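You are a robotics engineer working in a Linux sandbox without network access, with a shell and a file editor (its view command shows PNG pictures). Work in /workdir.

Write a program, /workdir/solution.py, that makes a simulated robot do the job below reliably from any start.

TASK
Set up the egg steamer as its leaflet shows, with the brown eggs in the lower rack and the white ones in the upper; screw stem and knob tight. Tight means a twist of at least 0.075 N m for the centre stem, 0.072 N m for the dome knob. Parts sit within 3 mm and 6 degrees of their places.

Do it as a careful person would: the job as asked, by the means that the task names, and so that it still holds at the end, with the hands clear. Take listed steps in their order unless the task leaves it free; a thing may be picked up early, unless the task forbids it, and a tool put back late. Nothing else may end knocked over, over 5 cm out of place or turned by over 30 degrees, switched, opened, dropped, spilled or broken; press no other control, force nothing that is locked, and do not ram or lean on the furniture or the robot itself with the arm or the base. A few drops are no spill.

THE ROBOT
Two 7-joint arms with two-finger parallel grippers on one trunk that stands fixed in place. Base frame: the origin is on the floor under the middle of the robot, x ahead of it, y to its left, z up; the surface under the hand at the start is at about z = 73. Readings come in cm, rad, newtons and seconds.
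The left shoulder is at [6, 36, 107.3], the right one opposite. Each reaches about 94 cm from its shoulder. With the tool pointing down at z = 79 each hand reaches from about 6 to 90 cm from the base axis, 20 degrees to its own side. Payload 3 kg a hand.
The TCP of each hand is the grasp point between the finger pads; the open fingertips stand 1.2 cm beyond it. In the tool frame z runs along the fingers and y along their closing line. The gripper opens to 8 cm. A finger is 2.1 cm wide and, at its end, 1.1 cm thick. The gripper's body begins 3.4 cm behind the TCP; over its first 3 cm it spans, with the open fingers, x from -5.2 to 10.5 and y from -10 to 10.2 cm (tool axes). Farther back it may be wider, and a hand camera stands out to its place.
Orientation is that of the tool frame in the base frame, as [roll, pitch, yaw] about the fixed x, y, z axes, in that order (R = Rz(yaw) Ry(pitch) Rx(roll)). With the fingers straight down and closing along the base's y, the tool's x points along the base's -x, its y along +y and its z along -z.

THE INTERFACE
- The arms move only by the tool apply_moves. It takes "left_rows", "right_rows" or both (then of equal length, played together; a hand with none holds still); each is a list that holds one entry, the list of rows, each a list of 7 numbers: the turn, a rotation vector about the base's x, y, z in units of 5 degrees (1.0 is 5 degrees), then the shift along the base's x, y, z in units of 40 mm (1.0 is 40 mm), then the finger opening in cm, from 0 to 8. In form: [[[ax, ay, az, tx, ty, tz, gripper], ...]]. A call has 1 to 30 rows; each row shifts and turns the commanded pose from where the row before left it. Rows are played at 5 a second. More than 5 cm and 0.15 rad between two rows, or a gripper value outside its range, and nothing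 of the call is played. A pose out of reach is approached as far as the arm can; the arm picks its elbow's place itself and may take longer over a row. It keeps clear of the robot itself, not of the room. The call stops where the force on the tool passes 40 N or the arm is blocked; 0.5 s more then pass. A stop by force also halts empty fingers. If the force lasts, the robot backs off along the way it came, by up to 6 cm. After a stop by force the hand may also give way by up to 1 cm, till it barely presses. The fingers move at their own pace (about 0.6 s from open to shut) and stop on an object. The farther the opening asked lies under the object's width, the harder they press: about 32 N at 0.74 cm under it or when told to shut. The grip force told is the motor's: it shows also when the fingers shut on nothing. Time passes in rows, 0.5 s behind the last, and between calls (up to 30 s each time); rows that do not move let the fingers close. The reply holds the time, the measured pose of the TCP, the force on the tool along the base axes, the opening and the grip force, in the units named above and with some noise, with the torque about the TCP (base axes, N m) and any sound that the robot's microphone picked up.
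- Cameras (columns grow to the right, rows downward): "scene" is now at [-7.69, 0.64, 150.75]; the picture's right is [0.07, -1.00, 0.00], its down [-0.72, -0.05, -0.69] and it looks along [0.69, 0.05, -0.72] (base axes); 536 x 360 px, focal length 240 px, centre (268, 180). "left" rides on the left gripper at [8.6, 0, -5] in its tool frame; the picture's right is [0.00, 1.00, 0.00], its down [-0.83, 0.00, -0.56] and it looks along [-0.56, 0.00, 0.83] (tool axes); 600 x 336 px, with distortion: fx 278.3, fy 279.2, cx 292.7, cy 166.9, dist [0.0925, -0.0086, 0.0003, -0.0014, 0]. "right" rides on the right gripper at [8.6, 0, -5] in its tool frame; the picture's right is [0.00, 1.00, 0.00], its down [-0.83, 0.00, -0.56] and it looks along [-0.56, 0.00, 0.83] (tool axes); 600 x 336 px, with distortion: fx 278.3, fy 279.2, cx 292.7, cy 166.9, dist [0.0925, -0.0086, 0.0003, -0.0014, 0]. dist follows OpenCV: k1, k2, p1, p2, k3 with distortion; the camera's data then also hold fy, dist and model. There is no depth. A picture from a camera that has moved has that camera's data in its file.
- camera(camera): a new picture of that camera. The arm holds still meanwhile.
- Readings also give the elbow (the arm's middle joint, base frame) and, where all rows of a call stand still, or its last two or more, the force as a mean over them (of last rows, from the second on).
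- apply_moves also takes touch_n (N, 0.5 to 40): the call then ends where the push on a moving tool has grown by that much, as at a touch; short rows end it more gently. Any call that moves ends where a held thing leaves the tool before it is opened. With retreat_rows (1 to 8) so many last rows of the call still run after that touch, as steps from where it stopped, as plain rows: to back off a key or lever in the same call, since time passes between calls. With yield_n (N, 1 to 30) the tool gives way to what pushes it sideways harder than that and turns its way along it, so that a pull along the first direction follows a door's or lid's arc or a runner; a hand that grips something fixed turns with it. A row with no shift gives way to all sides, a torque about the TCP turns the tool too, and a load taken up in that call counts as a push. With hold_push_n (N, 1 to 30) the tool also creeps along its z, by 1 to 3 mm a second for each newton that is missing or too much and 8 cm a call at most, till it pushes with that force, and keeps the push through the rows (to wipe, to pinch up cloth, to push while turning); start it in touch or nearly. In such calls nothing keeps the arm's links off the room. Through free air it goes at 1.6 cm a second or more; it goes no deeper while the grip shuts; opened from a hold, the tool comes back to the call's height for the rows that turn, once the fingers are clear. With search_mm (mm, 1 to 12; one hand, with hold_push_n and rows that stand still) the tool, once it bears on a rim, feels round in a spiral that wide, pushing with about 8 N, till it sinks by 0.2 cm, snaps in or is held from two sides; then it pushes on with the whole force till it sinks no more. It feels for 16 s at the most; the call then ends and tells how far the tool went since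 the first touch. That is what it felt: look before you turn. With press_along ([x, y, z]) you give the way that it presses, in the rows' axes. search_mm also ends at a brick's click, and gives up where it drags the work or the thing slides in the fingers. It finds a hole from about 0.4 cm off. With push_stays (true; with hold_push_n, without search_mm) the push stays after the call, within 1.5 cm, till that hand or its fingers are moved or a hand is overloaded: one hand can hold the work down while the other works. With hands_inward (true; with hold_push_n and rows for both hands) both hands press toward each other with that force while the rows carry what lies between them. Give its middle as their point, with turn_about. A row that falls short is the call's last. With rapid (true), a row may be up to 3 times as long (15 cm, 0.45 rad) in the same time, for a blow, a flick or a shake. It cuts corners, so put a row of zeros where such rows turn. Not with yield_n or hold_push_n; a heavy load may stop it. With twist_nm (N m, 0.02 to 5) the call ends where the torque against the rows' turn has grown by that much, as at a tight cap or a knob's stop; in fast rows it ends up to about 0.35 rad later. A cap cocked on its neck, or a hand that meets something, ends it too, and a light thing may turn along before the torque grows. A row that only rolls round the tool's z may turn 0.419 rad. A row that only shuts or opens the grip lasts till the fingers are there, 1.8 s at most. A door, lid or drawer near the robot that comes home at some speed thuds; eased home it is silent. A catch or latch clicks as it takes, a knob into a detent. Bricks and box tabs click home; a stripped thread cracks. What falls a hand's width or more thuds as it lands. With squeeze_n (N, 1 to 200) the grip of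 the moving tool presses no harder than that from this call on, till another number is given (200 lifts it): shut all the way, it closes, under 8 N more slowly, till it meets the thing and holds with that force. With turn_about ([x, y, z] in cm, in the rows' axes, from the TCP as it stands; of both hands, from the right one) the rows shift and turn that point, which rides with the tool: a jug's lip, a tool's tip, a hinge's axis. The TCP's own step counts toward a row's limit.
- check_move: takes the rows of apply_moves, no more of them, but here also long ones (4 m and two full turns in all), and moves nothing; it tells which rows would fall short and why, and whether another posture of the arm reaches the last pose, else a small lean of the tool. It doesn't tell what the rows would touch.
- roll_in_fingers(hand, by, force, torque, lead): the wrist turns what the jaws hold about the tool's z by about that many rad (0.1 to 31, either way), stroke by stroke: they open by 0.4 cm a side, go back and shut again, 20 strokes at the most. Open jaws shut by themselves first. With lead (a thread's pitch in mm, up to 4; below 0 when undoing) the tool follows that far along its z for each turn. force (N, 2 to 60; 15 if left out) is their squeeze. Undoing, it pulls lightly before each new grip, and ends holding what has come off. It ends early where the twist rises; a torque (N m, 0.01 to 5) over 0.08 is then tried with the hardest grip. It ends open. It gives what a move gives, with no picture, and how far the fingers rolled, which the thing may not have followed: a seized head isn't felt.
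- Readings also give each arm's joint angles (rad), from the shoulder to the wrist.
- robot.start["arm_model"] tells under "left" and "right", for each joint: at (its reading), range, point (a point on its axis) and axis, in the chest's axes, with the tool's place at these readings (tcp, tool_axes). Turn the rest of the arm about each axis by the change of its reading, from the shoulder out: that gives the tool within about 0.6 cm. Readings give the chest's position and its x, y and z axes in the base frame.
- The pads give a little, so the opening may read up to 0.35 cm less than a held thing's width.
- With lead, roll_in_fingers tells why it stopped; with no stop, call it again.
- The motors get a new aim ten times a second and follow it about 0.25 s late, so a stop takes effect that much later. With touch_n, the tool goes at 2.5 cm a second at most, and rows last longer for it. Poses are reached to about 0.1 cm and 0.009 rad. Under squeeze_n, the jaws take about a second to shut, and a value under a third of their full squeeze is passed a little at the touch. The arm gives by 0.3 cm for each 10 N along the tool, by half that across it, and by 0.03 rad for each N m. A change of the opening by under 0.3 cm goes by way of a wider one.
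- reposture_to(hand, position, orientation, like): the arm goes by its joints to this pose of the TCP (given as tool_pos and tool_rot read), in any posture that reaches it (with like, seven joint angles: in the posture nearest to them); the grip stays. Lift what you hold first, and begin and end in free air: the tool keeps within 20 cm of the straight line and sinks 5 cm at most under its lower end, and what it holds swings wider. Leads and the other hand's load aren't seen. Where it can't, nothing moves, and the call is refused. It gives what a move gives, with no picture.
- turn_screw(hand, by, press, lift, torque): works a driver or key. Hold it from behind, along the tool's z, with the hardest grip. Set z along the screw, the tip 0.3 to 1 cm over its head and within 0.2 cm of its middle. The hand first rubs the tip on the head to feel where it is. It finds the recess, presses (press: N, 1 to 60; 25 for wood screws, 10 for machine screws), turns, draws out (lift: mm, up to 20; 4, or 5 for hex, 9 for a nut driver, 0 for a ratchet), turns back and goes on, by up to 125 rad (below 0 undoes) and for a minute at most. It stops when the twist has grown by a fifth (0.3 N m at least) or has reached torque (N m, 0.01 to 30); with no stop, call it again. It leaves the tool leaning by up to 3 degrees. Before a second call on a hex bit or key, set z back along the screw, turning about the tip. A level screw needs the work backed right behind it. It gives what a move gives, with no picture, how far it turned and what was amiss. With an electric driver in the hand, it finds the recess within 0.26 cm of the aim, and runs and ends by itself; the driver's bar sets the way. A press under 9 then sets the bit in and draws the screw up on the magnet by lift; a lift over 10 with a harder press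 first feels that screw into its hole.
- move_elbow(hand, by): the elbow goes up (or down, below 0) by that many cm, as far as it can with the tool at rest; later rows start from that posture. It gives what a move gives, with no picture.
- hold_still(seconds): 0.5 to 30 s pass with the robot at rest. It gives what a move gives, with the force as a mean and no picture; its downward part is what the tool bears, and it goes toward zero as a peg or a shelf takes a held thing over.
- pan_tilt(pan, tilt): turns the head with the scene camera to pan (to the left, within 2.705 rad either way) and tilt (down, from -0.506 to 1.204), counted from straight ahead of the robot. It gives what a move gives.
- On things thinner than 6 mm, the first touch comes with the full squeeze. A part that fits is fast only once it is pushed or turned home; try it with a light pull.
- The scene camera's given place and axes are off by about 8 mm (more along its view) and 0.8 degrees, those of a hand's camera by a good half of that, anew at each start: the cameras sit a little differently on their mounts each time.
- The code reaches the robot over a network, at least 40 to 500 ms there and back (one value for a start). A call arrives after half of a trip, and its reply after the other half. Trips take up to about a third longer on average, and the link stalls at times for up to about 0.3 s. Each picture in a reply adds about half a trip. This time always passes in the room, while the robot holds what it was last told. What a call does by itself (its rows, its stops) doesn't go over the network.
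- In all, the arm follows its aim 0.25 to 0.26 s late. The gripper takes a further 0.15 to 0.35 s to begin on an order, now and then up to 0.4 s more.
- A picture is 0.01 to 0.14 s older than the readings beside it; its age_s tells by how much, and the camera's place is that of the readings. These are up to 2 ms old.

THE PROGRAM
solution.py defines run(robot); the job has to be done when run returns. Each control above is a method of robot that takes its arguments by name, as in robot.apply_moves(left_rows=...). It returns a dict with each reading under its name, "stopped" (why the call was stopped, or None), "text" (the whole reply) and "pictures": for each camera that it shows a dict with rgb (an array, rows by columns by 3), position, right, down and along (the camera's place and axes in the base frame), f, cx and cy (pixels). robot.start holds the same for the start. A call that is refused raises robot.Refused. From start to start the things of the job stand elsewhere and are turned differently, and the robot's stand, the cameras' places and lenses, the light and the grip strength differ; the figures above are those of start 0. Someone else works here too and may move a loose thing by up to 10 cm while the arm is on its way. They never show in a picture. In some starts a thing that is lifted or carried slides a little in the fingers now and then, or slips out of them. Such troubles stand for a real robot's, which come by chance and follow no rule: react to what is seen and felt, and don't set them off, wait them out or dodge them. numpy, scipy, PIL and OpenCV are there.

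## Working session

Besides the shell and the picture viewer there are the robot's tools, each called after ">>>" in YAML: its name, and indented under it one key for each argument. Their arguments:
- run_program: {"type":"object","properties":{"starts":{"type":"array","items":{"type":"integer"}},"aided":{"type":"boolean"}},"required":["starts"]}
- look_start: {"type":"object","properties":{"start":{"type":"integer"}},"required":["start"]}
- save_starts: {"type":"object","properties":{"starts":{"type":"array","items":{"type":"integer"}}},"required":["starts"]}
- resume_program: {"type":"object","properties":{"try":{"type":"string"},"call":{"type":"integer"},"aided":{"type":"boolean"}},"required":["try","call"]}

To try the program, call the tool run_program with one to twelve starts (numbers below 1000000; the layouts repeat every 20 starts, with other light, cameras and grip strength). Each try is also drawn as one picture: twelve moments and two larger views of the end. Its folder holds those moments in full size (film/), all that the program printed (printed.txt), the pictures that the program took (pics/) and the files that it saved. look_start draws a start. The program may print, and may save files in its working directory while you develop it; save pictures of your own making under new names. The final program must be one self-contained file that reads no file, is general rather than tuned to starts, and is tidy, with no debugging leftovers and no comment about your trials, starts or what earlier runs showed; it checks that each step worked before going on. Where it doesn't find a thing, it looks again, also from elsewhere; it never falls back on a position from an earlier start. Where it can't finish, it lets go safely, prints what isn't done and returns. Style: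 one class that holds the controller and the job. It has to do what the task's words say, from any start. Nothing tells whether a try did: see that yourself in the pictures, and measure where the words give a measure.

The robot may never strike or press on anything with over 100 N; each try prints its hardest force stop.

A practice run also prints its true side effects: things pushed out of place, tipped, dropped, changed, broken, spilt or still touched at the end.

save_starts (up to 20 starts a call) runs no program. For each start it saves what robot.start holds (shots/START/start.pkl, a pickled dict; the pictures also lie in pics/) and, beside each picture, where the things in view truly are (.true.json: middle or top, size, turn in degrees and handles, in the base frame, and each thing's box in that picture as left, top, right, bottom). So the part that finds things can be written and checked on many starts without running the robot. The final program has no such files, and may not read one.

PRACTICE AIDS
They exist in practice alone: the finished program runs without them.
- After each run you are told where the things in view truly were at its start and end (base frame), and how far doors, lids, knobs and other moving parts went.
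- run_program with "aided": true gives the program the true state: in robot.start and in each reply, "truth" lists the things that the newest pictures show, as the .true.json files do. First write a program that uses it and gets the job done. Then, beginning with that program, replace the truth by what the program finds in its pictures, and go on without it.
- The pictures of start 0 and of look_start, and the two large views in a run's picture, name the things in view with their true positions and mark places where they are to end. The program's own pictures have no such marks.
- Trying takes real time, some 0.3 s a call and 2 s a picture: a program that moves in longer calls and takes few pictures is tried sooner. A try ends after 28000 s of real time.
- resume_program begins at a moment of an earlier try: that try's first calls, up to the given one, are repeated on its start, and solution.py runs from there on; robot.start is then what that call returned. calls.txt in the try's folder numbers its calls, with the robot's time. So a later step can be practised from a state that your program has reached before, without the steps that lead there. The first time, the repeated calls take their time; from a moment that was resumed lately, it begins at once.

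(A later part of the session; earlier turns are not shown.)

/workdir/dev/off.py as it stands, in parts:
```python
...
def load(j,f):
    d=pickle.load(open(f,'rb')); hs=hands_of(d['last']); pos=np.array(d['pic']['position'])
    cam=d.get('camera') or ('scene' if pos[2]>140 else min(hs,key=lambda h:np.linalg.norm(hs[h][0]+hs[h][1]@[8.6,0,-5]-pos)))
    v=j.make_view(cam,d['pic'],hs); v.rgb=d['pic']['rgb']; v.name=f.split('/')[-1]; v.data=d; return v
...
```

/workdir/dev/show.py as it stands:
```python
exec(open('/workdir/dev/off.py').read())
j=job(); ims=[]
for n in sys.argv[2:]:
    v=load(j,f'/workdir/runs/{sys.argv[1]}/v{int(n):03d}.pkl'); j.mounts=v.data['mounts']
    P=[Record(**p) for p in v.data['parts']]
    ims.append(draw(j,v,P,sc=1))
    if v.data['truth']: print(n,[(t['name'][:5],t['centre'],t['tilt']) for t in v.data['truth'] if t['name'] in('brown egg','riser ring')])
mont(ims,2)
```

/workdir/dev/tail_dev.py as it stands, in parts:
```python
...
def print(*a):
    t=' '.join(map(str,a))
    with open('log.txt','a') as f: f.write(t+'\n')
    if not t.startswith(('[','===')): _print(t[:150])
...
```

```bash
cd /workdir; sh() { sed 's/ | base.*//' | cut -c1-170; }
for s in 52 53 54 55 56 57; do grep -h 'load knob' runs/047_start$s/log.txt | sh; done
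echo '## 53';  sed -n '/=== dome/,/stroke/p' runs/047_start53/log.txt | sh; echo '## 52'; grep 'inspect white\|Setback' runs/047_start52/log.txt | sh; echo '## 54'; grep -B4 -A1 'Setback' runs/047_start54/log.txt | sh; sed -n 464,471p runs/047_start54/calls.txt; echo '## 57';  grep -B1 -A2 'least' runs/047_start57/log.txt | sh;  python - <<'E'
import pickle,glob
for f in sorted(glob.glob('/workdir/runs/047_start57/v*.pkl'))[17:]:
    d=pickle.load(open(f,'rb')); T={t['name']:t for t in d['truth'] or []}
    if 'centre stem' in T: print(f[-7:-4],T['centre stem']['yaw']+90,end='; ')
E
```

```text
[438 v85 t900] load knob d [0.01, -0.03, 0.03] tilt 0.3 yaw -70 sh 0.88/89 err[0.0, -0.0, 0.1] T(tilt 1 yaw -70 foot 96.2)
[411 v75 t753] load knob d [0.02, -0.05, -0.07] tilt 0.0 yaw -70 sh 0.71/70 err[0.0, -0.1, 0.0] T(tilt 0 yaw -70 foot 96.3)
[430 v78 t782] load knob d [0.01, 0.02, 0.02] tilt 0.2 yaw -70 sh 0.75/69 err[0.1, -0.1, -0.0] T(tilt 0 yaw -70 foot 96.3)
[412 v76 t831] load knob d [0.03, -0.03, -0.01] tilt 0.3 yaw -70 sh 0.84/95 err[-0.0, -0.0, 0.0] T(tilt 0 yaw -70 foot 96.4)
[432 v78 t883] load knob d [0.1, 0.03, -0.06] tilt 0.1 yaw -71 sh 0.73/75 err[0.1, -0.0, 0.0] T(tilt 0 yaw -70 foot 96.2)
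[407 v73 t735] load knob d [-0.0, -0.11, 0.03] tilt 0.1 yaw -70 sh 0.82/94 err[0.0, -0.0, 0.0] T(tilt 0 yaw -71 foot 96.2)
[406 v73 t874] load knob d [0.07, -0.02, -0.06] tilt 0.1 yaw -70 sh 0.73/71 err[0.1, -0.0, -0.0] T(tilt 0 yaw -70 foot 96.3)
## 53
=== dome done at call 400 t 731.6 cpu 93 q [0.7, 0.6, -0.3, 1.5, 0.2, 1.1, -0.1] [0.5, -0.0, -0.2, 2.1, 0.4, 0.8, -1.1]
[402 v73 t738] there knob d [0.05, 0.03, -0.04] tilt 0.0 yaw 0 sh 0.61/72 err[0.0, -0.0, 0.1] T(tilt 0 yaw 0 foot 74.2)
[405 v73 t744] took 0.0 knob  p [59.05, 19.45, 75.82] yaw -30 F [-0.1, -0.3, -0.2] Mz -0.01 w 3.14 16.0
[411 v75 t753] load knob d [0.02, -0.05, -0.07] tilt 0.0 yaw -70 sh 0.71/70 err[0.0, -0.1, 0.0] T(tilt 0 yaw -70 foot 96.3)
[415 v75 t760] lower 19.7 True h 20.57 p [69.28, 4.58, 96.53] yaw -100 F [-0.3, 0.2, 0.4] Mz -0.04 w 3.14 16.1
[416 v75 t762] press 0.0 0 h 20.57 p [69.27, 4.57, 96.53] yaw -100 F [-0.5, 0.3, 3.3] Mz 0.0 w 3.14 16.0
[419 v75 t767] first 0.0 0 h 20.57 p [69.24, 4.59, 96.53] yaw -222 F [0.6, -0.3, 3.8] Mz -0.04 w 3.17 6.0
[421 v75 t770] pull 20.569 0 h 21.03 p [69.29, 4.63, 96.99] yaw -221 F [0.5, 0.1, -0.6] Mz -0.02 w 3.12 15.7
Setback at "screw the knob tight": the thread of the knob has not taken
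=== setback422 done at call 422 t 772.8 cpu 96 q [0.6, 0.6, -0.2, 1.5, 0.1, 1.1, -0.2] [0.5, -0.0, -0.2, 2.1, 0.4, 0.8, -1.1]
[430 v78 t782] load knob d [0.01, 0.02, 0.02] tilt 0.2 yaw -70 sh 0.75/69 err[0.1, -0.1, -0.0] T(tilt 0 yaw -70 foot 96.3)
[434 v78 t789] lower 19.7 True h 20.56 p [69.17, 4.61, 96.51] yaw -100 F [0.4, 0.1, -0.7] Mz -0.01 w 3.12 15.5
[435 v78 t791] press 0.0 0 h 20.55 p [69.14, 4.64, 96.5] yaw -100 F [-0.5, 0.2, 4.3] Mz 0.06 w 3.12 14.9
[438 v78 t796] first 0.0 0 h 20.18 p [68.98, 4.57, 96.13] yaw -222 F [-2.3, -1.9, 0.9] Mz -0.02 w 3.14 5.7
[440 v78 t799] pull 20.185 0 h 20.18 p [68.96, 4.58, 96.13] yaw -223 F [0.6, -3.4, -0.2] Mz 0.03 w 3.11 15.1
[448 v80 t812] stroke 235.216 False  p [69.0, 4.52, 96.09] yaw -218 F [-3.5, 0.0, 1.2] Mz -0.02 w 3.15 6.1
## 52
[367 v63 t734] inspect white True [-0.11, -0.01, 0.05] tilt 2.3 yaw -70 sh 0.85/127 err[-0.0, -0.1, 0.1] T(tilt 2 yaw -69 foot 84.5)
[367 v63 t734] inspect white False [0.01, -0.12, 0.13] tilt 5.1 yaw -1 sh 0.87/203 err[0.0, -0.1, 0.2] T(tilt 2 yaw 1 foot 84.5)
Setback at "put the white eggs in": the white does not sit well
[375 v66 t757] inspect white True [0.01, -0.08, 0.11] tilt 1.6 yaw -1 sh 0.85/181 err[-0.0, -0.1, 0.2] T(tilt 2 yaw 1 foot 84.5)
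[382 v69 t774] inspect white True [-0.05, -0.02, -0.0] tilt 1.4 yaw -70 sh 0.86/124 err[-0.0, -0.1, 0.1] T(tilt 2 yaw -69 foot 84.5)
[382 v69 t774] inspect white False [0.05, -0.11, 0.08] tilt 5.7 yaw -1 sh 0.87/199 err[0.0, -0.2, 0.1] T(tilt 2 yaw 1 foot 84.5)
Setback at "put the white eggs in": the white does not sit well
[389 v72 t795] inspect white True [0.03, -0.06, 0.08] tilt 1.2 yaw -1 sh 0.84/179 err[-0.0, -0.1, 0.2] T(tilt 2 yaw 1 foot 84.5)
[397 v75 t816] inspect white True [-0.04, -0.06, -0.01] tilt 2.9 yaw -69 sh 0.86/125 err[-0.0, -0.1, 0.1] T(tilt 2 yaw -69 foot 84.5)
[397 v75 t816] inspect white True [0.06, -0.08, 0.08] tilt 3.7 yaw -1 sh 0.89/197 err[0.0, -0.1, 0.1] T(tilt 2 yaw 1 foot 84.5)
[397 v75 t816] inspect white True [0.05, 0.05, 0.1] tilt 3.7 yaw 1 sh 0.83/200 err[0.0, -0.0, 0.1] T(tilt 1 yaw 0 foot 84.5)
[397 v75 t816] inspect white True [-0.03, 0.03, 0.05] tilt 3.1 yaw 71 sh 0.88/146 err[0.0, -0.0, 0.1] T(tilt 1 yaw 70 foot 84.5)
## 54
[453 v78 t919] stroke 241.29 False  p [68.98, 4.48, 95.81] yaw -222 F [0.3, 3.6, 0.9] Mz 0.03 w 3.02 3.9
[459 v78 t933] stroke 240.889 False  p [68.96, 4.51, 95.73] yaw -223 F [0.4, 2.6, 2.2] Mz -0.01 w 3.12 2.8
[463 v78 t944] stroke 240.602 False  p [68.97, 4.46, 95.65] yaw -224 F [4.1, 0.5, 2.2] Mz -0.02 w 3.17 7.8
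   ! 469 apply_moves ['stopped in row 1 (left hand): the held thing left the tool; the commanded pose is now the measured one']
Setback at "screw the knob tight": stopped in row 1 (left hand): the held thing left the tool; the commanded pose is now the measured one
=== setback469 done at call 469 t 954.7 cpu 96 q [0.5, 0.6, -0.0, 1.5, 0.0, 1.0, 0.8] [0.4, -0.0, -0.0, 2.1, 0.4, 0.8, -1.1]
464 945.4 s apply_moves
465 948.3 s apply_moves
466 949.5 s apply_moves
467 950.6 s apply_moves
468 951.8 s apply_moves
469 954.7 s apply_moves
470 955.7 s apply_moves
471 956.9 s apply_moves
## 57
[87 v19 t176] stroke 240.488 True  p [68.9, 4.55, 92.09] yaw -7 F [-0.1, -0.1, 0.9] Mz 0.03 w 1.29 12.8
[94 v19 t186] least 0.0 True  p [69.02, 4.54, 92.06] yaw 51 F [-0.1, -0.4, 0.2] Mz -0.09 w 1.27 31.2
[101 v19 t199] most 0.0 0  p [68.95, 4.49, 92.06] yaw 35 F [-0.1, 0.4, -0.3] Mz 0.11 w 1.24 31.3
[108 v21 t207] inspect stem True [-0.04, 0.04, 0.01] tilt 0.1 yaw 0 sh 0.85/210 err[0.0, 0.1, -0.0] T(tilt 0 yaw -5 foot 78.8)
--
[479 v75 t1032] stroke 240.889 True  p [69.0, 4.52, 95.54] yaw -103 F [0.6, 0.1, -0.2] Mz -0.09 w 3.17 7.4
[485 v75 t1044] least 0.0 True  p [68.97, 4.52, 95.49] yaw 7 F [1.4, -0.2, -0.3] Mz -0.05 w 3.02 17.9
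[489 v75 t1055] most 0.0 0  p [69.04, 4.57, 95.46] yaw 44 F [0.4, -0.9, 0.7] Mz -0.11 w 3.1 17.8
[496 v77 t1063] inspect knob True [0.0, -0.02, -0.13] tilt 0.0 yaw -0 sh 0.97/95 err[0.1, 0.1, -0.1] T(tilt 0 yaw 253 foot 93.9)
018 159.0; 019 159.0; 020 -5.0; 021 -5.0; 022 -5.0; 023 -5.0; 024 -5.0; 025 -5.0; 026 -5.0; 027 -5.0; 028 -5.0; 029 -5.0; 030 -5.0; 031 -5.0; 032 -5.0; 033 -5.0; 034 -5.0; 035 -5.0; 036 -5.0; 037 -5.0; 038 -5.0; 039 -5.0; 040 -5.0; 041 -5.0; 042 -5.0; 043 -5.0; 044 -5.0; 045 -5.0; 046 -5.0; 047 -5.0; 048 -5.0; 049 -5.0; 050 -5.0; 051 -5.0; 052 -5.0; 053 -5.0; 054 -5.0; 055 -5.0; 056 -5.0; 057 -5.0; 058 -5.0; 059 -5.0; 060 -5.0; 061 -5.0; 062 -5.0; 063 -5.0; 064 -5.0; 065 -5.0; 066 -5.0; 067 -5.0; 068 -5.0; 069 -5.0; 070 -5.0; 071 -5.0; 072 -5.0; 073 -5.0; 074 -5.0; 075 -5.0; 076 -5.0; 077 -5.0; 
```

```bash
cd /workdir
for s in 52 53 54 55 56 57; do grep -h 'load knob\|load dome\|inspect dome' runs/047_start$s/log.txt | sed 's/.*\] \(load [a-z]*\|inspect dome\).* err\(\[[^]]*\]\) T([^)]*) | base \(\[[^]]*\]\).*/\1 \2 \3/' | tr '\n' ' '; grep -h -A3 'load knob' runs/047_start$s/log.txt | grep -m1 lower | sed 's/.* h / h /;s/yaw.*//'; done; python dev/show.py 047_start53 74 75 > /dev/null
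```

```text
load dome [-0.0, -0.0, -0.0] [68.97, 4.55, 74.32] load dome [-0.0, 0.1, 0.0] [68.96, 4.55, 74.32] inspect dome [0.0, 0.0, 0.0] [68.96, 4.55, 74.33] load knob [0.0, -0.0, 0.1] [68.96, 4.54, 74.34]  h 20.24 p [68.97, 4.55, 96.15] 
load dome [0.0, 0.1, 0.1] [69.11, 4.5, 74.32] load dome [-0.0, 0.1, 0.0] [69.12, 4.54, 74.32] inspect dome [-0.0, 0.1, 0.1] [69.1, 4.53, 74.33] load knob [0.0, -0.1, 0.0] [69.13, 4.51, 74.32] load knob [0.1, -0.1, -0.0] [69.13, 4.51, 74.32]  h 20.57 p [69.28, 4.58, 96.53] 
load dome [-0.0, 0.0, -0.0] [68.99, 4.52, 74.33] load dome [0.0, 0.0, -0.0] [68.98, 4.55, 74.33] inspect dome [-0.1, 0.1, 0.1] [68.97, 4.52, 74.34] load knob [-0.0, -0.0, 0.0] [69.0, 4.52, 74.35]  h 20.17 p [68.99, 4.51, 96.07] 
load dome [0.1, 0.1, 0.0] [69.17, 3.46, 74.31] load dome [0.0, 0.2, 0.0] [69.15, 3.48, 74.31] inspect dome [0.1, 0.1, 0.1] [69.15, 3.47, 74.31] load knob [0.1, -0.0, 0.0] [69.19, 3.44, 74.31]  h 20.21 p [69.12, 3.44, 96.1] 
load dome [0.0, 0.0, -0.0] [69.03, 4.48, 74.22] load dome [-0.0, 0.1, 0.0] [69.02, 4.49, 74.24] inspect dome [0.0, 0.1, 0.0] [69.02, 4.48, 74.26] load knob [0.0, -0.0, 0.0] [68.98, 4.42, 74.27]  h 20.24 p [69.02, 4.57, 96.03] 
load dome [0.0, 0.1, -0.0] [69.1, 4.58, 74.26] load dome [-0.0, 0.1, -0.0] [69.09, 4.6, 74.26] inspect dome [0.1, 0.0, 0.0] [69.11, 4.59, 74.26] load knob [0.1, -0.0, -0.0] [69.09, 4.51, 74.26]  h 20.20 p [69.0, 4.47, 96.08] 
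```

View /workdir/dev/v.png

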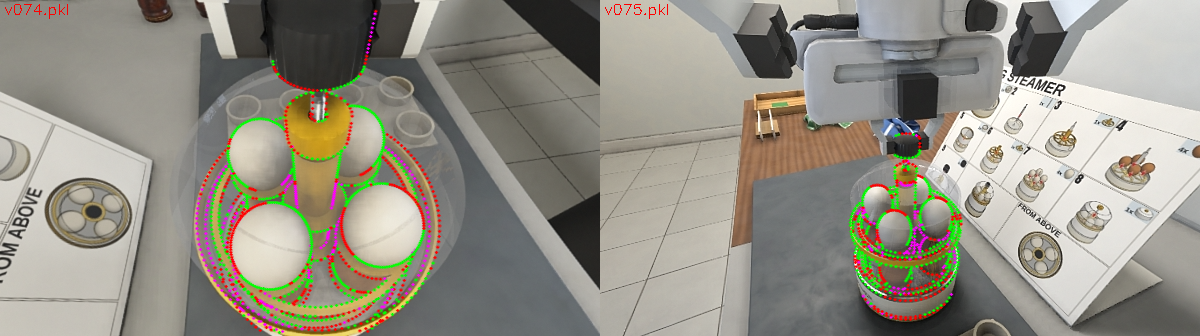

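```bash
cd /workdir && ls src dev && wc -l src/* && cat dev/mk.sh && cat src/a_head.py
```

```text
dev:
c2.py
cal0.pkl
calib_sift.py
e1.py
e10.py
e11.py
e12.py
e13.py
e2.py
e3.py
e30.py
e4.py
e40.py
e41.py
e42.py
e5.py
e6.py
e7.py
e8.py
e9.py
ed.py
f1.py
f10.py
f2.py
f3.py
f4.py
f5.py
f6.py
f7.py
f8.py
f9.py
geo.py
layouts.py
lib.py
m0.pkl
mk.sh
mont.py
off.py
prof.py
s1.py
scenes0.png
scenes1.png
show.py
t1.py
t10.py
t11.py
t12.py
t13.py
t14.py
t15.py
t2.py
t3.py
t4.py
t5.py
t6.py
t7.py
t8.py
t9.py
tail_dev.py
v.png
v1.png
v2.png
v3.png

src:
a_head.py
b_vision.py
c_motion.py
d_job.py
z_run.py
  328 src/a_head.py
  319 src/b_vision.py
  140 src/c_motion.py
  664 src/d_job.py
    4 src/z_run.py
 1455 total
#!/bin/bash
# mk.sh EXP [STATE.pkl] : dev build ; mk.sh final : final build
cd /workdir
if [ "$1" = final ]; then cat src/[a-z]_*.py > solution.py; else cat src/[a-y]_*.py dev/tail_dev.py $1 > solution.py
if [ -n "$2" ]; then python -c "print('STATE=',repr(open('$2','rb').read()))" >> solution.py; else echo "STATE=None" >> solution.py; fi; fi
python -c "import ast;ast.parse(open('/workdir/solution.py').read())" && wc -l solution.py
"""Assemble the egg steamer: stem, rack, brown eggs, riser, rack, white eggs, dome, knob.

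Every part is described by a few solids of revolution. The same solids serve to find and
measure the parts in pictures (by their outlines) and to keep the hands clear of them.
Lengths are in cm, angles in degrees unless a name or a comment says otherwise.
"""
from functools import lru_cache
from itertools import product
from types import SimpleNamespace as Record

import cv2
import numpy as np
from scipy.spatial.transform import Rotation

# An outline is an edge in one of these tones, with the part on the stronger side.
YELLOW, BROWN, LIGHT, DARK, WHITE, ANY = range(6)
REVERSED = np.array([0, 0.4, 0, 0, 0.3, 1])  # how much an edge of the opposite sense counts

TABLE_HEIGHT = 73.0
WORK_AREA = (64.0, 0.0), (25.0, 54.0)  # middle and half size of the part of the table that the hands can work on
EGG_RADIUS, EGG_HALF, EGG_TAPER = 2.1, 2.8, 0.085
NEST_RADIUS = 4.28
NESTS = [NEST_RADIUS * np.array([x, y]) / np.sqrt(2) for x, y in ((1, 1), (1, -1), (-1, 1), (-1, -1))]

# Tubes of each part above its foot: inner and outer radius, bottom, top, tone (None: no outline), centre.
TUBES = {
    'base': [(0, 7.5, 0.3, 3.6, None), (6.15, 7.5, 3.6, 4.95, None), (7.25, 7.6, 5.0, 5.65, ANY),
             (0, 1.0, 3.6, 4.55, ANY), (0, 0.3, 4.55, 5.6, None)],
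    'stem': [(0, 0.67, 0, 13.25, ANY), (0, 0.27, 13.25, 16.05, ANY)],
    'holder': [(0.8, 3.2, 0, 2.8, None)],
    'rack': [(6.17, 6.58, 0.16, 0.42, YELLOW), (0.7, 2.07, 0.2, 0.42, YELLOW), (0.7, 1.19, 0.25, 6.36, YELLOW)]
            + [(1.66, 2.25, 0.14, 0.42, YELLOW, nest) for nest in NESTS],
    'cup': [(1.7, 2.35, 0, 1.8, None)],
    'riser': [(7.25, 7.47, 6.1, 7.1, YELLOW)],
    'dome': [(0.35, 1.37, 7.1, 8.33, YELLOW)],
    'knob': [(0, 1.56, 0.05, 1.72, DARK)],
}
# Clear walls: in the way of the hands, but not of the view.
GLASS = {'riser': [(6.85, 7.15, 0, 6.5)], 'dome': [(0, 7.15, 0, 6.0), (0, 5.8, 6.0, 7.1)]}
# Circles drawn on a face: radius, height, the face's normal and the way to the weaker side (both r, z), tone.
LINES = {
    'base': [(7.5, 1.05, (1, 0), (0, -1), YELLOW), (7.5, 1.5, (1, 0), (0, 1), YELLOW),
             (5.6, 3.6, (0, 1), (1, 0), ANY), (6.17, 4.98, (0, 1), (-1, 0), LIGHT),
             (7.15, 5.0, (0, 1), (1, 0), LIGHT)],
    'rack': [(0.7, 6.36, (0, 1), (-1, 0), YELLOW)],
    'dome': [(0.35, 8.3, (0, 1), (-1, 0), YELLOW)],
}
EGG_TONES = {'brown': BROWN, 'white': WHITE}
# Colour in the middle of a part: height, then least and most yellowness, redness and lightness.
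COLOURS = {'brown': (3.0, (-0.05, 0.27, 0.15), (0.35, 0.8, 1.3)),
           'white': (3.0, (-0.12, -0.17, 0.42), (0.15, 0.22, 1.5)),
           'knob': (0.8, (-0.3, -0.35, 0.0), (0.15, 0.2, 0.9))}
# What belongs to the steamer: how many, footprint radius, height of the foot over the board where it waits.
STOCK = {'base': (1, 7.6, 0.0), 'riser': (1, 7.4, 0.0), 'rack': (2, 6.6, 0.0), 'dome': (1, 7.1, 0.0),
         'brown': (4, 2.1, 0.4), 'white': (4, 2.1, 0.4), 'stem': (1, 2.5, 0.3), 'knob': (1, 1.6, 0.0)}
STANDS = {'brown': 'cup', 'white': 'cup', 'stem': 'holder'}
TOPPLED = 12  # an egg that leans by more is stood up in a cup before it goes into a rack

# How each part is held: height of the grip over its foot, the tool's lean, how far the fingers stay back,
# their opening, the part's width, the squeeze (N) and how far it is first lifted.
GRIPS = {kind: Record(**dict(zip(('height', 'lean', 'back', 'opening', 'width', 'squeeze', 'lift'), values)))
         for kind, values in {'stem': (13.2, 0, 0.0, 3.5, 1.28, 25, 3.5),
                              'rack': (5.65, 54, 0.6, 4.5, 2.28, 25, 1.5),
                              'brown': (2.95, 20, 0.6, 5.0, 4.2, 10, 2.5),
                              'white': (2.95, 20, 0.6, 5.0, 4.2, 10, 2.5),
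                              'riser': (5.6, 27, 0.0, 2.6, 0.6, 200, 3.0),
                              'dome': (8.5, 0, 0.0, 4.6, 2.75, 25, 1.5),
                              'knob': (1.55, 0, 0.0, 5.0, 3.1, 20, 1.5)}.items()}
RISER_RADIUS = 7.15
RISER_SAG = 1.1  # about how far the ring's middle sinks when it is held by its rim

# Heights of the parts' feet over the base's foot in the finished steamer.
STEM_SEAT, LEDGE, UPPER_SEAT, KNOB_SEAT = 4.6, 5.0, 11.4, 19.7
STUD_TOP, STEM_SHOULDER, STEM_TOP = 5.6, 18.1, 20.7
DOME_ROOF = 7.1  # over the dome's foot
EGG_SINK = 1.1  # how far an egg's tip hangs under its rack
# For a part at its seat: how far it might lean, and how far it may.
TILTS = {'stem': (1, 3), 'rack': (2, 3), 'brown': (8, 4.5), 'white': (8, 4.5), 'riser': (3, 2), 'dome': (0.5, 3),
         'knob': (0.5, 3)}
STEADY = (0.2, 0.2, 0.01, 0.01, 0.01, 0.01)  # how far the steamer may creep between two looks

# The threads: their length, the squeezes (N) for running down and for tightening, the push (N) that keeps the base
# from turning along, and the length of a tightening stroke.
THREADS = {'stem': Record(length=0.45, light=13, firm=30, push=6, sweep=28),
           'knob': Record(length=0.6, light=6, firm=18, push=2, sweep=45)}
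PITCH = 0.1
LEAST_TWIST, MOST_TWIST = 0.095, 0.2  # N m; 0.075 is asked of the stem and 0.072 of the knob
MOST_TRIES = 8  # at one step

# The hand without its fingers, as boxes in the tool frame: lowest and highest corner.
HAND_BOXES = np.array([
    [[-3.1, -10.3, -10.0], [3.1, 10.3, -3.4]],
    [[-5.2, -2.0, -9.5], [-3.1, 2.0, -4.5]],
    [[-3.5, -10.3, -10.0], [3.5, 10.3, -4.4]],
    [[-4.8, -4.8, -26.0], [4.8, 4.8, -10.0]],
    [[3.1, -1.2, -10.5], [8.0, 1.2, -7.2]],
    [[7.6, -1.7, -8.0], [10.6, 1.7, -5.0]]])
# Slices of a finger: from z, to z, thickness.
FINGER = ((0.2, 1.2, 1.6), (-0.8, 0.2, 2.0), (-1.8, -0.8, 2.45), (-3.5, -1.8, 2.9))
FINGER_HALF_WIDTH = 1.05

UP = np.array([0.0, 0.0, 1.0])
SIDE = {'left': 1, 'right': -1}
OTHER = {'left': 'right', 'right': 'left'}


def unit(v):
    return v / np.maximum(np.linalg.norm(v, axis=-1, keepdims=True), 1e-9)


def turn(vector):
    """Rotation matrix of a rotation vector (rad)."""
    return Rotation.from_rotvec(vector).as_matrix()


def turn_of(matrix):
    """Rotation vector (rad) of a rotation matrix."""
    return Rotation.from_matrix(matrix).as_rotvec()


def about_z(degrees):
    return turn(np.radians(degrees) * UP)


def heading(degrees):
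    return about_z(degrees)[:, 0]


def tool_axes(yaw, lean=0.0):
    """Fingers down, then swung forward by lean toward the heading yaw; the camera trails low."""
    return about_z(yaw) @ turn([0, -np.radians(lean), 0]) @ np.diag([-1.0, 1.0, -1.0])


def yaw_of(rot):
    """Heading of a tool or a part, within the span that a wrist can turn through."""
    return (np.degrees(np.arctan2(-rot[0, 1], rot[1, 1])) + 235) % 360 - 235


def tilt_of(rot):
    return np.degrees(np.arccos(np.clip(rot[2, 2], -1, 1)))


def wrap(degrees, period=360):
    return (degrees + period / 2) % period - period / 2


def righting(axis):
    """The least rotation that makes an axis point up."""
    return turn(unit(np.cross(axis, UP)) * np.arccos(np.clip(axis[2], -1, 1)))


def backed_off(pose, distance):
    return pose[0] - distance * pose[1][:, 2], pose[1]


def level_distance(one, other):
    return np.hypot(*(one - other)[:2])


def apart_from(parts, *these):
    return [part for part in parts if not any(part is this for this in these)]


def poses_between(start, end, step, swing):
    """Poses (place, axes) up to end, at most step cm and swing rad apart."""
    slew = wrap(yaw_of(end[1]) - yaw_of(start[1]))
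    if abs(slew) > 45:
        slew = yaw_of(end[1]) - yaw_of(start[1])
    tip = turn_of(about_z(-slew) @ end[1] @ start[1].T)
    angle = np.linalg.norm(tip + np.radians(slew) * UP)
    count = int(np.ceil(max(np.linalg.norm(end[0] - start[0]) / step, angle / swing, 1)))
    return [(start[0] + t * (end[0] - start[0]), about_z(t * slew) @ turn(t * tip) @ start[1])
            for t in np.arange(1, count + 1) / count]


def new_part(kind, pos, yaw=0.0):
    return Record(kind=kind, pos=np.array(pos, float), rot=about_z(yaw), seat=None, placed=False, grips=0, passes=0)


def displaced(part, shift=0.0, rot=np.eye(3), pivot=0.0):
    """A copy of a part, turned about pivot and then shifted."""
    return Record(**{**vars(part), 'pos': pivot + shift + rot @ (part.pos - pivot), 'rot': rot @ part.rot})


def middle_of(egg):
    return egg.pos + EGG_HALF * egg.rot[:, 2]


def seat_of(part):
    support, offset = part.seat
    return support.pos + support.rot @ offset


def spread(part, shift, sink, sway=0.0):
    """How far a part may be off along x, y and z and turned about them; only a rack shows its heading."""
    return shift, shift, sink, sway, sway, 3.0 * (part.kind == 'rack')


def outline(part, eye, focal):
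    """Points of a part's outline as seen from eye: places, tangents, outward directions and tones."""
    eye = (eye - part.pos) @ part.rot
    spacing = max(4.0 * np.linalg.norm(eye - 3 * UP) / focal, 0.1)
    pieces = []

    def add(points, tangents, outward, tone):
        pieces.append((points, np.broadcast_to(tangents, points.shape), np.broadcast_to(outward, points.shape),
                       np.full(len(points), tone)))

    def spokes(radius):
        angles = np.linspace(0, 2 * np.pi, int(np.clip(2 * np.pi * radius / spacing, 14, 140)), endpoint=False)
        return np.stack([np.cos(angles), np.sin(angles), 0 * angles], axis=1)

    if part.kind in EGG_TONES:
        radii = np.array([EGG_RADIUS, EGG_RADIUS, EGG_HALF])
        seen_from = (eye - EGG_HALF * UP) / radii
        far = seen_from @ seen_from
        first = unit(np.cross(seen_from, [0.01, 0.02, 1.0]))
        plane = np.array([first, unit(np.cross(seen_from, first)), unit(seen_from)])
        ring = spokes(1.5 * EGG_HALF) @ plane
        sphere = seen_from / far + np.sqrt(max(1 - 1 / far, 0)) * ring
        shell = sphere * radii * (1 + EGG_TAPER * sphere[:, 2:] * [1, 1, 0])
        add(shell + EGG_HALF * UP, np.roll(shell, 1, axis=0) - np.roll(shell, -1, axis=0), sphere / radii,
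            EGG_TONES[part.kind])
    for inner, outer, bottom, top, tone, *at in TUBES.get(part.kind, []):
        if tone is None:
            continue
        centre = np.append(at[0] if at else (0.0, 0.0), 0.0)
        rel = eye - centre
        for radius, side in ((outer, 1), (inner, -1))[:2 if inner > 1 else 1]:
            out = spokes(radius)
            wall_seen = side * (out @ rel - radius) > 0
            for z, face in ((top, 1), (bottom, -1)):
                edge = out[wall_seen != (face * (rel[2] - z) > 0)]
                add(centre + radius * edge + z * UP, np.cross(UP, edge), side * edge + face * UP, tone)
        distance = np.hypot(*rel[:2])
        heights = np.arange(bottom + spacing / 2, top - spacing / 4, spacing)
        if distance > outer and len(heights):
            for way in (1, -1):
                out = heading(np.degrees(np.arctan2(rel[1], rel[0]) + way * np.arccos(outer / distance)))
                add(centre + outer * out + heights[:, None] * UP, UP, out, tone)
    for radius, z, normal, weaker, tone in LINES.get(part.kind, []):
        out = spokes(radius)
        points = radius * out + z * UP
        facing = np.sum(unit(eye - points) * (normal[0] * out + normal[1] * UP), axis=1) > 0.15
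        out = out[facing]
        add(points[facing], np.cross(UP, out), weaker[0] * out + weaker[1] * UP, tone)
    points, tangents, outward, tones = (np.concatenate(column) for column in zip(*pieces))
    return points @ part.rot.T + part.pos, unit(tangents) @ part.rot.T, unit(outward) @ part.rot.T, tones


@lru_cache(None)
def tube_table(kind):
    """Inner and outer radius, bottom, top, x and y of a part's tubes."""
    return np.array([[*tube[:4], *(tube[5] if len(tube) > 5 else (0, 0))] for tube in TUBES[kind]]).T


@lru_cache(None)
def bounding_ball(kind):
    """Height of the middle and radius of a ball round a part."""
    middle = surface(kind)[:, 2].max() / 2
    return middle, np.linalg.norm(surface(kind) - middle * UP, axis=1).max() + 0.1


def hidden_by_parts(points, eye, parts):
    """Which points have one of the parts between them and eye."""
    hidden = np.zeros(len(points), bool)
    for part in parts:
        middle, radius = bounding_ball(part.kind)
        to_middle = part.pos + middle * part.rot[:, 2] - eye
        ends = points - eye
        t = np.clip(ends @ to_middle / np.sum(ends ** 2, axis=1), 0, 1)
        near = np.flatnonzero(~hidden & (np.sum((t[:, None] * ends - to_middle) ** 2, axis=1) < radius ** 2))
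        if not len(near):
            continue
        start, way = (points[near] - part.pos) @ part.rot, -ends[near] @ part.rot
        if part.kind in EGG_TONES:
            radii = np.array([EGG_RADIUS, EGG_RADIUS, EGG_HALF])
            start, way = (start - EGG_HALF * UP) / radii, way / radii
            closest = start + np.clip(-np.sum(start * way, axis=1) / np.sum(way ** 2, axis=1), 0, 1)[:, None] * way
            closest[:, :2] /= 1 + EGG_TAPER * closest[:, 2:].clip(-1, 1)
            hidden[near] = np.sum(closest ** 2, axis=1) < 1
            continue
        inner, outer, bottom, top, x, y = tube_table(part.kind)
        x, y = start[:, :1] - x, start[:, 1:2] - y
        square, cross = np.sum(way[:, :2] ** 2, axis=1, keepdims=True) + 1e-9, x * way[:, :1] + y * way[:, 1:2]
        low, high = (((z - start[:, 2:]) / (way[:, 2:] + 1e-9)).clip(0, 1) for z in (bottom, top))
        nearest = np.clip(-cross / square, np.minimum(low, high), np.maximum(low, high))
        first, last, least = (x * x + y * y + t * (2 * cross + t * square) for t in (low, high, nearest))
        hidden[near] = np.any((low != high) & (least < outer ** 2) & (np.maximum(first, last) > inner ** 2), axis=1)
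    return hidden


def hidden_by_boxes(points, eye, boxes):
    """Which points have one of the boxes between them and eye (all in one frame)."""
    enter, leave = 0.0, 1.0
    for k in range(3):
        low, high = ((side[:, k] - eye[k]) / (points[:, k:k + 1] - eye[k] + 1e-9) for side in boxes.transpose(1, 0, 2))
        enter, leave = np.maximum(enter, np.minimum(low, high)), np.minimum(leave, np.maximum(low, high))
    return (leave > enter).any(axis=1)


def finger_boxes(opening):
    boxes = [[[-FINGER_HALF_WIDTH, opening / 2, low], [FINGER_HALF_WIDTH, opening / 2 + thick, high]]
             for low, high, thick in FINGER]
    return np.concatenate([boxes, np.sort(np.multiply(boxes, [1, -1, 1]), axis=1)])


@lru_cache(None)
def surface(kind):
    """Points all over a part, in its own frame."""
    if kind in EGG_TONES:
        circles = [(EGG_RADIUS * np.sin(a) * (1 + EGG_TAPER * np.cos(a)), EGG_HALF * (1 + np.cos(a)), 0, 0)
                   for a in np.linspace(0, np.pi, 13)]
    else:
        circles = [(outer, z, *(rest[1] if len(rest) > 1 else (0, 0)))
                   for _, outer, bottom, top, *rest in TUBES[kind] + GLASS.get(kind, [])
                   for z in np.linspace(bottom, top, 2 + int((top - bottom) / min(outer, 0.9)))]
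    return np.array([[x + radius * np.cos(a), y + radius * np.sin(a), z] for radius, z, x, y in circles
                     for a in np.linspace(0, 2 * np.pi, 8 + int(8 * radius), endpoint=False)])


def gap_to_boxes(points, pose, boxes):
    """Least distance from points to boxes that are given in the frame of pose; below 0 inside."""
    local = ((points - pose[0]) @ pose[1])[:, None]
    beyond = np.maximum(boxes[:, 0] - local, local - boxes[:, 1])
    return np.min(np.linalg.norm(beyond.clip(0), axis=-1) + beyond.max(axis=-1).clip(None, 0), initial=99.0)
```

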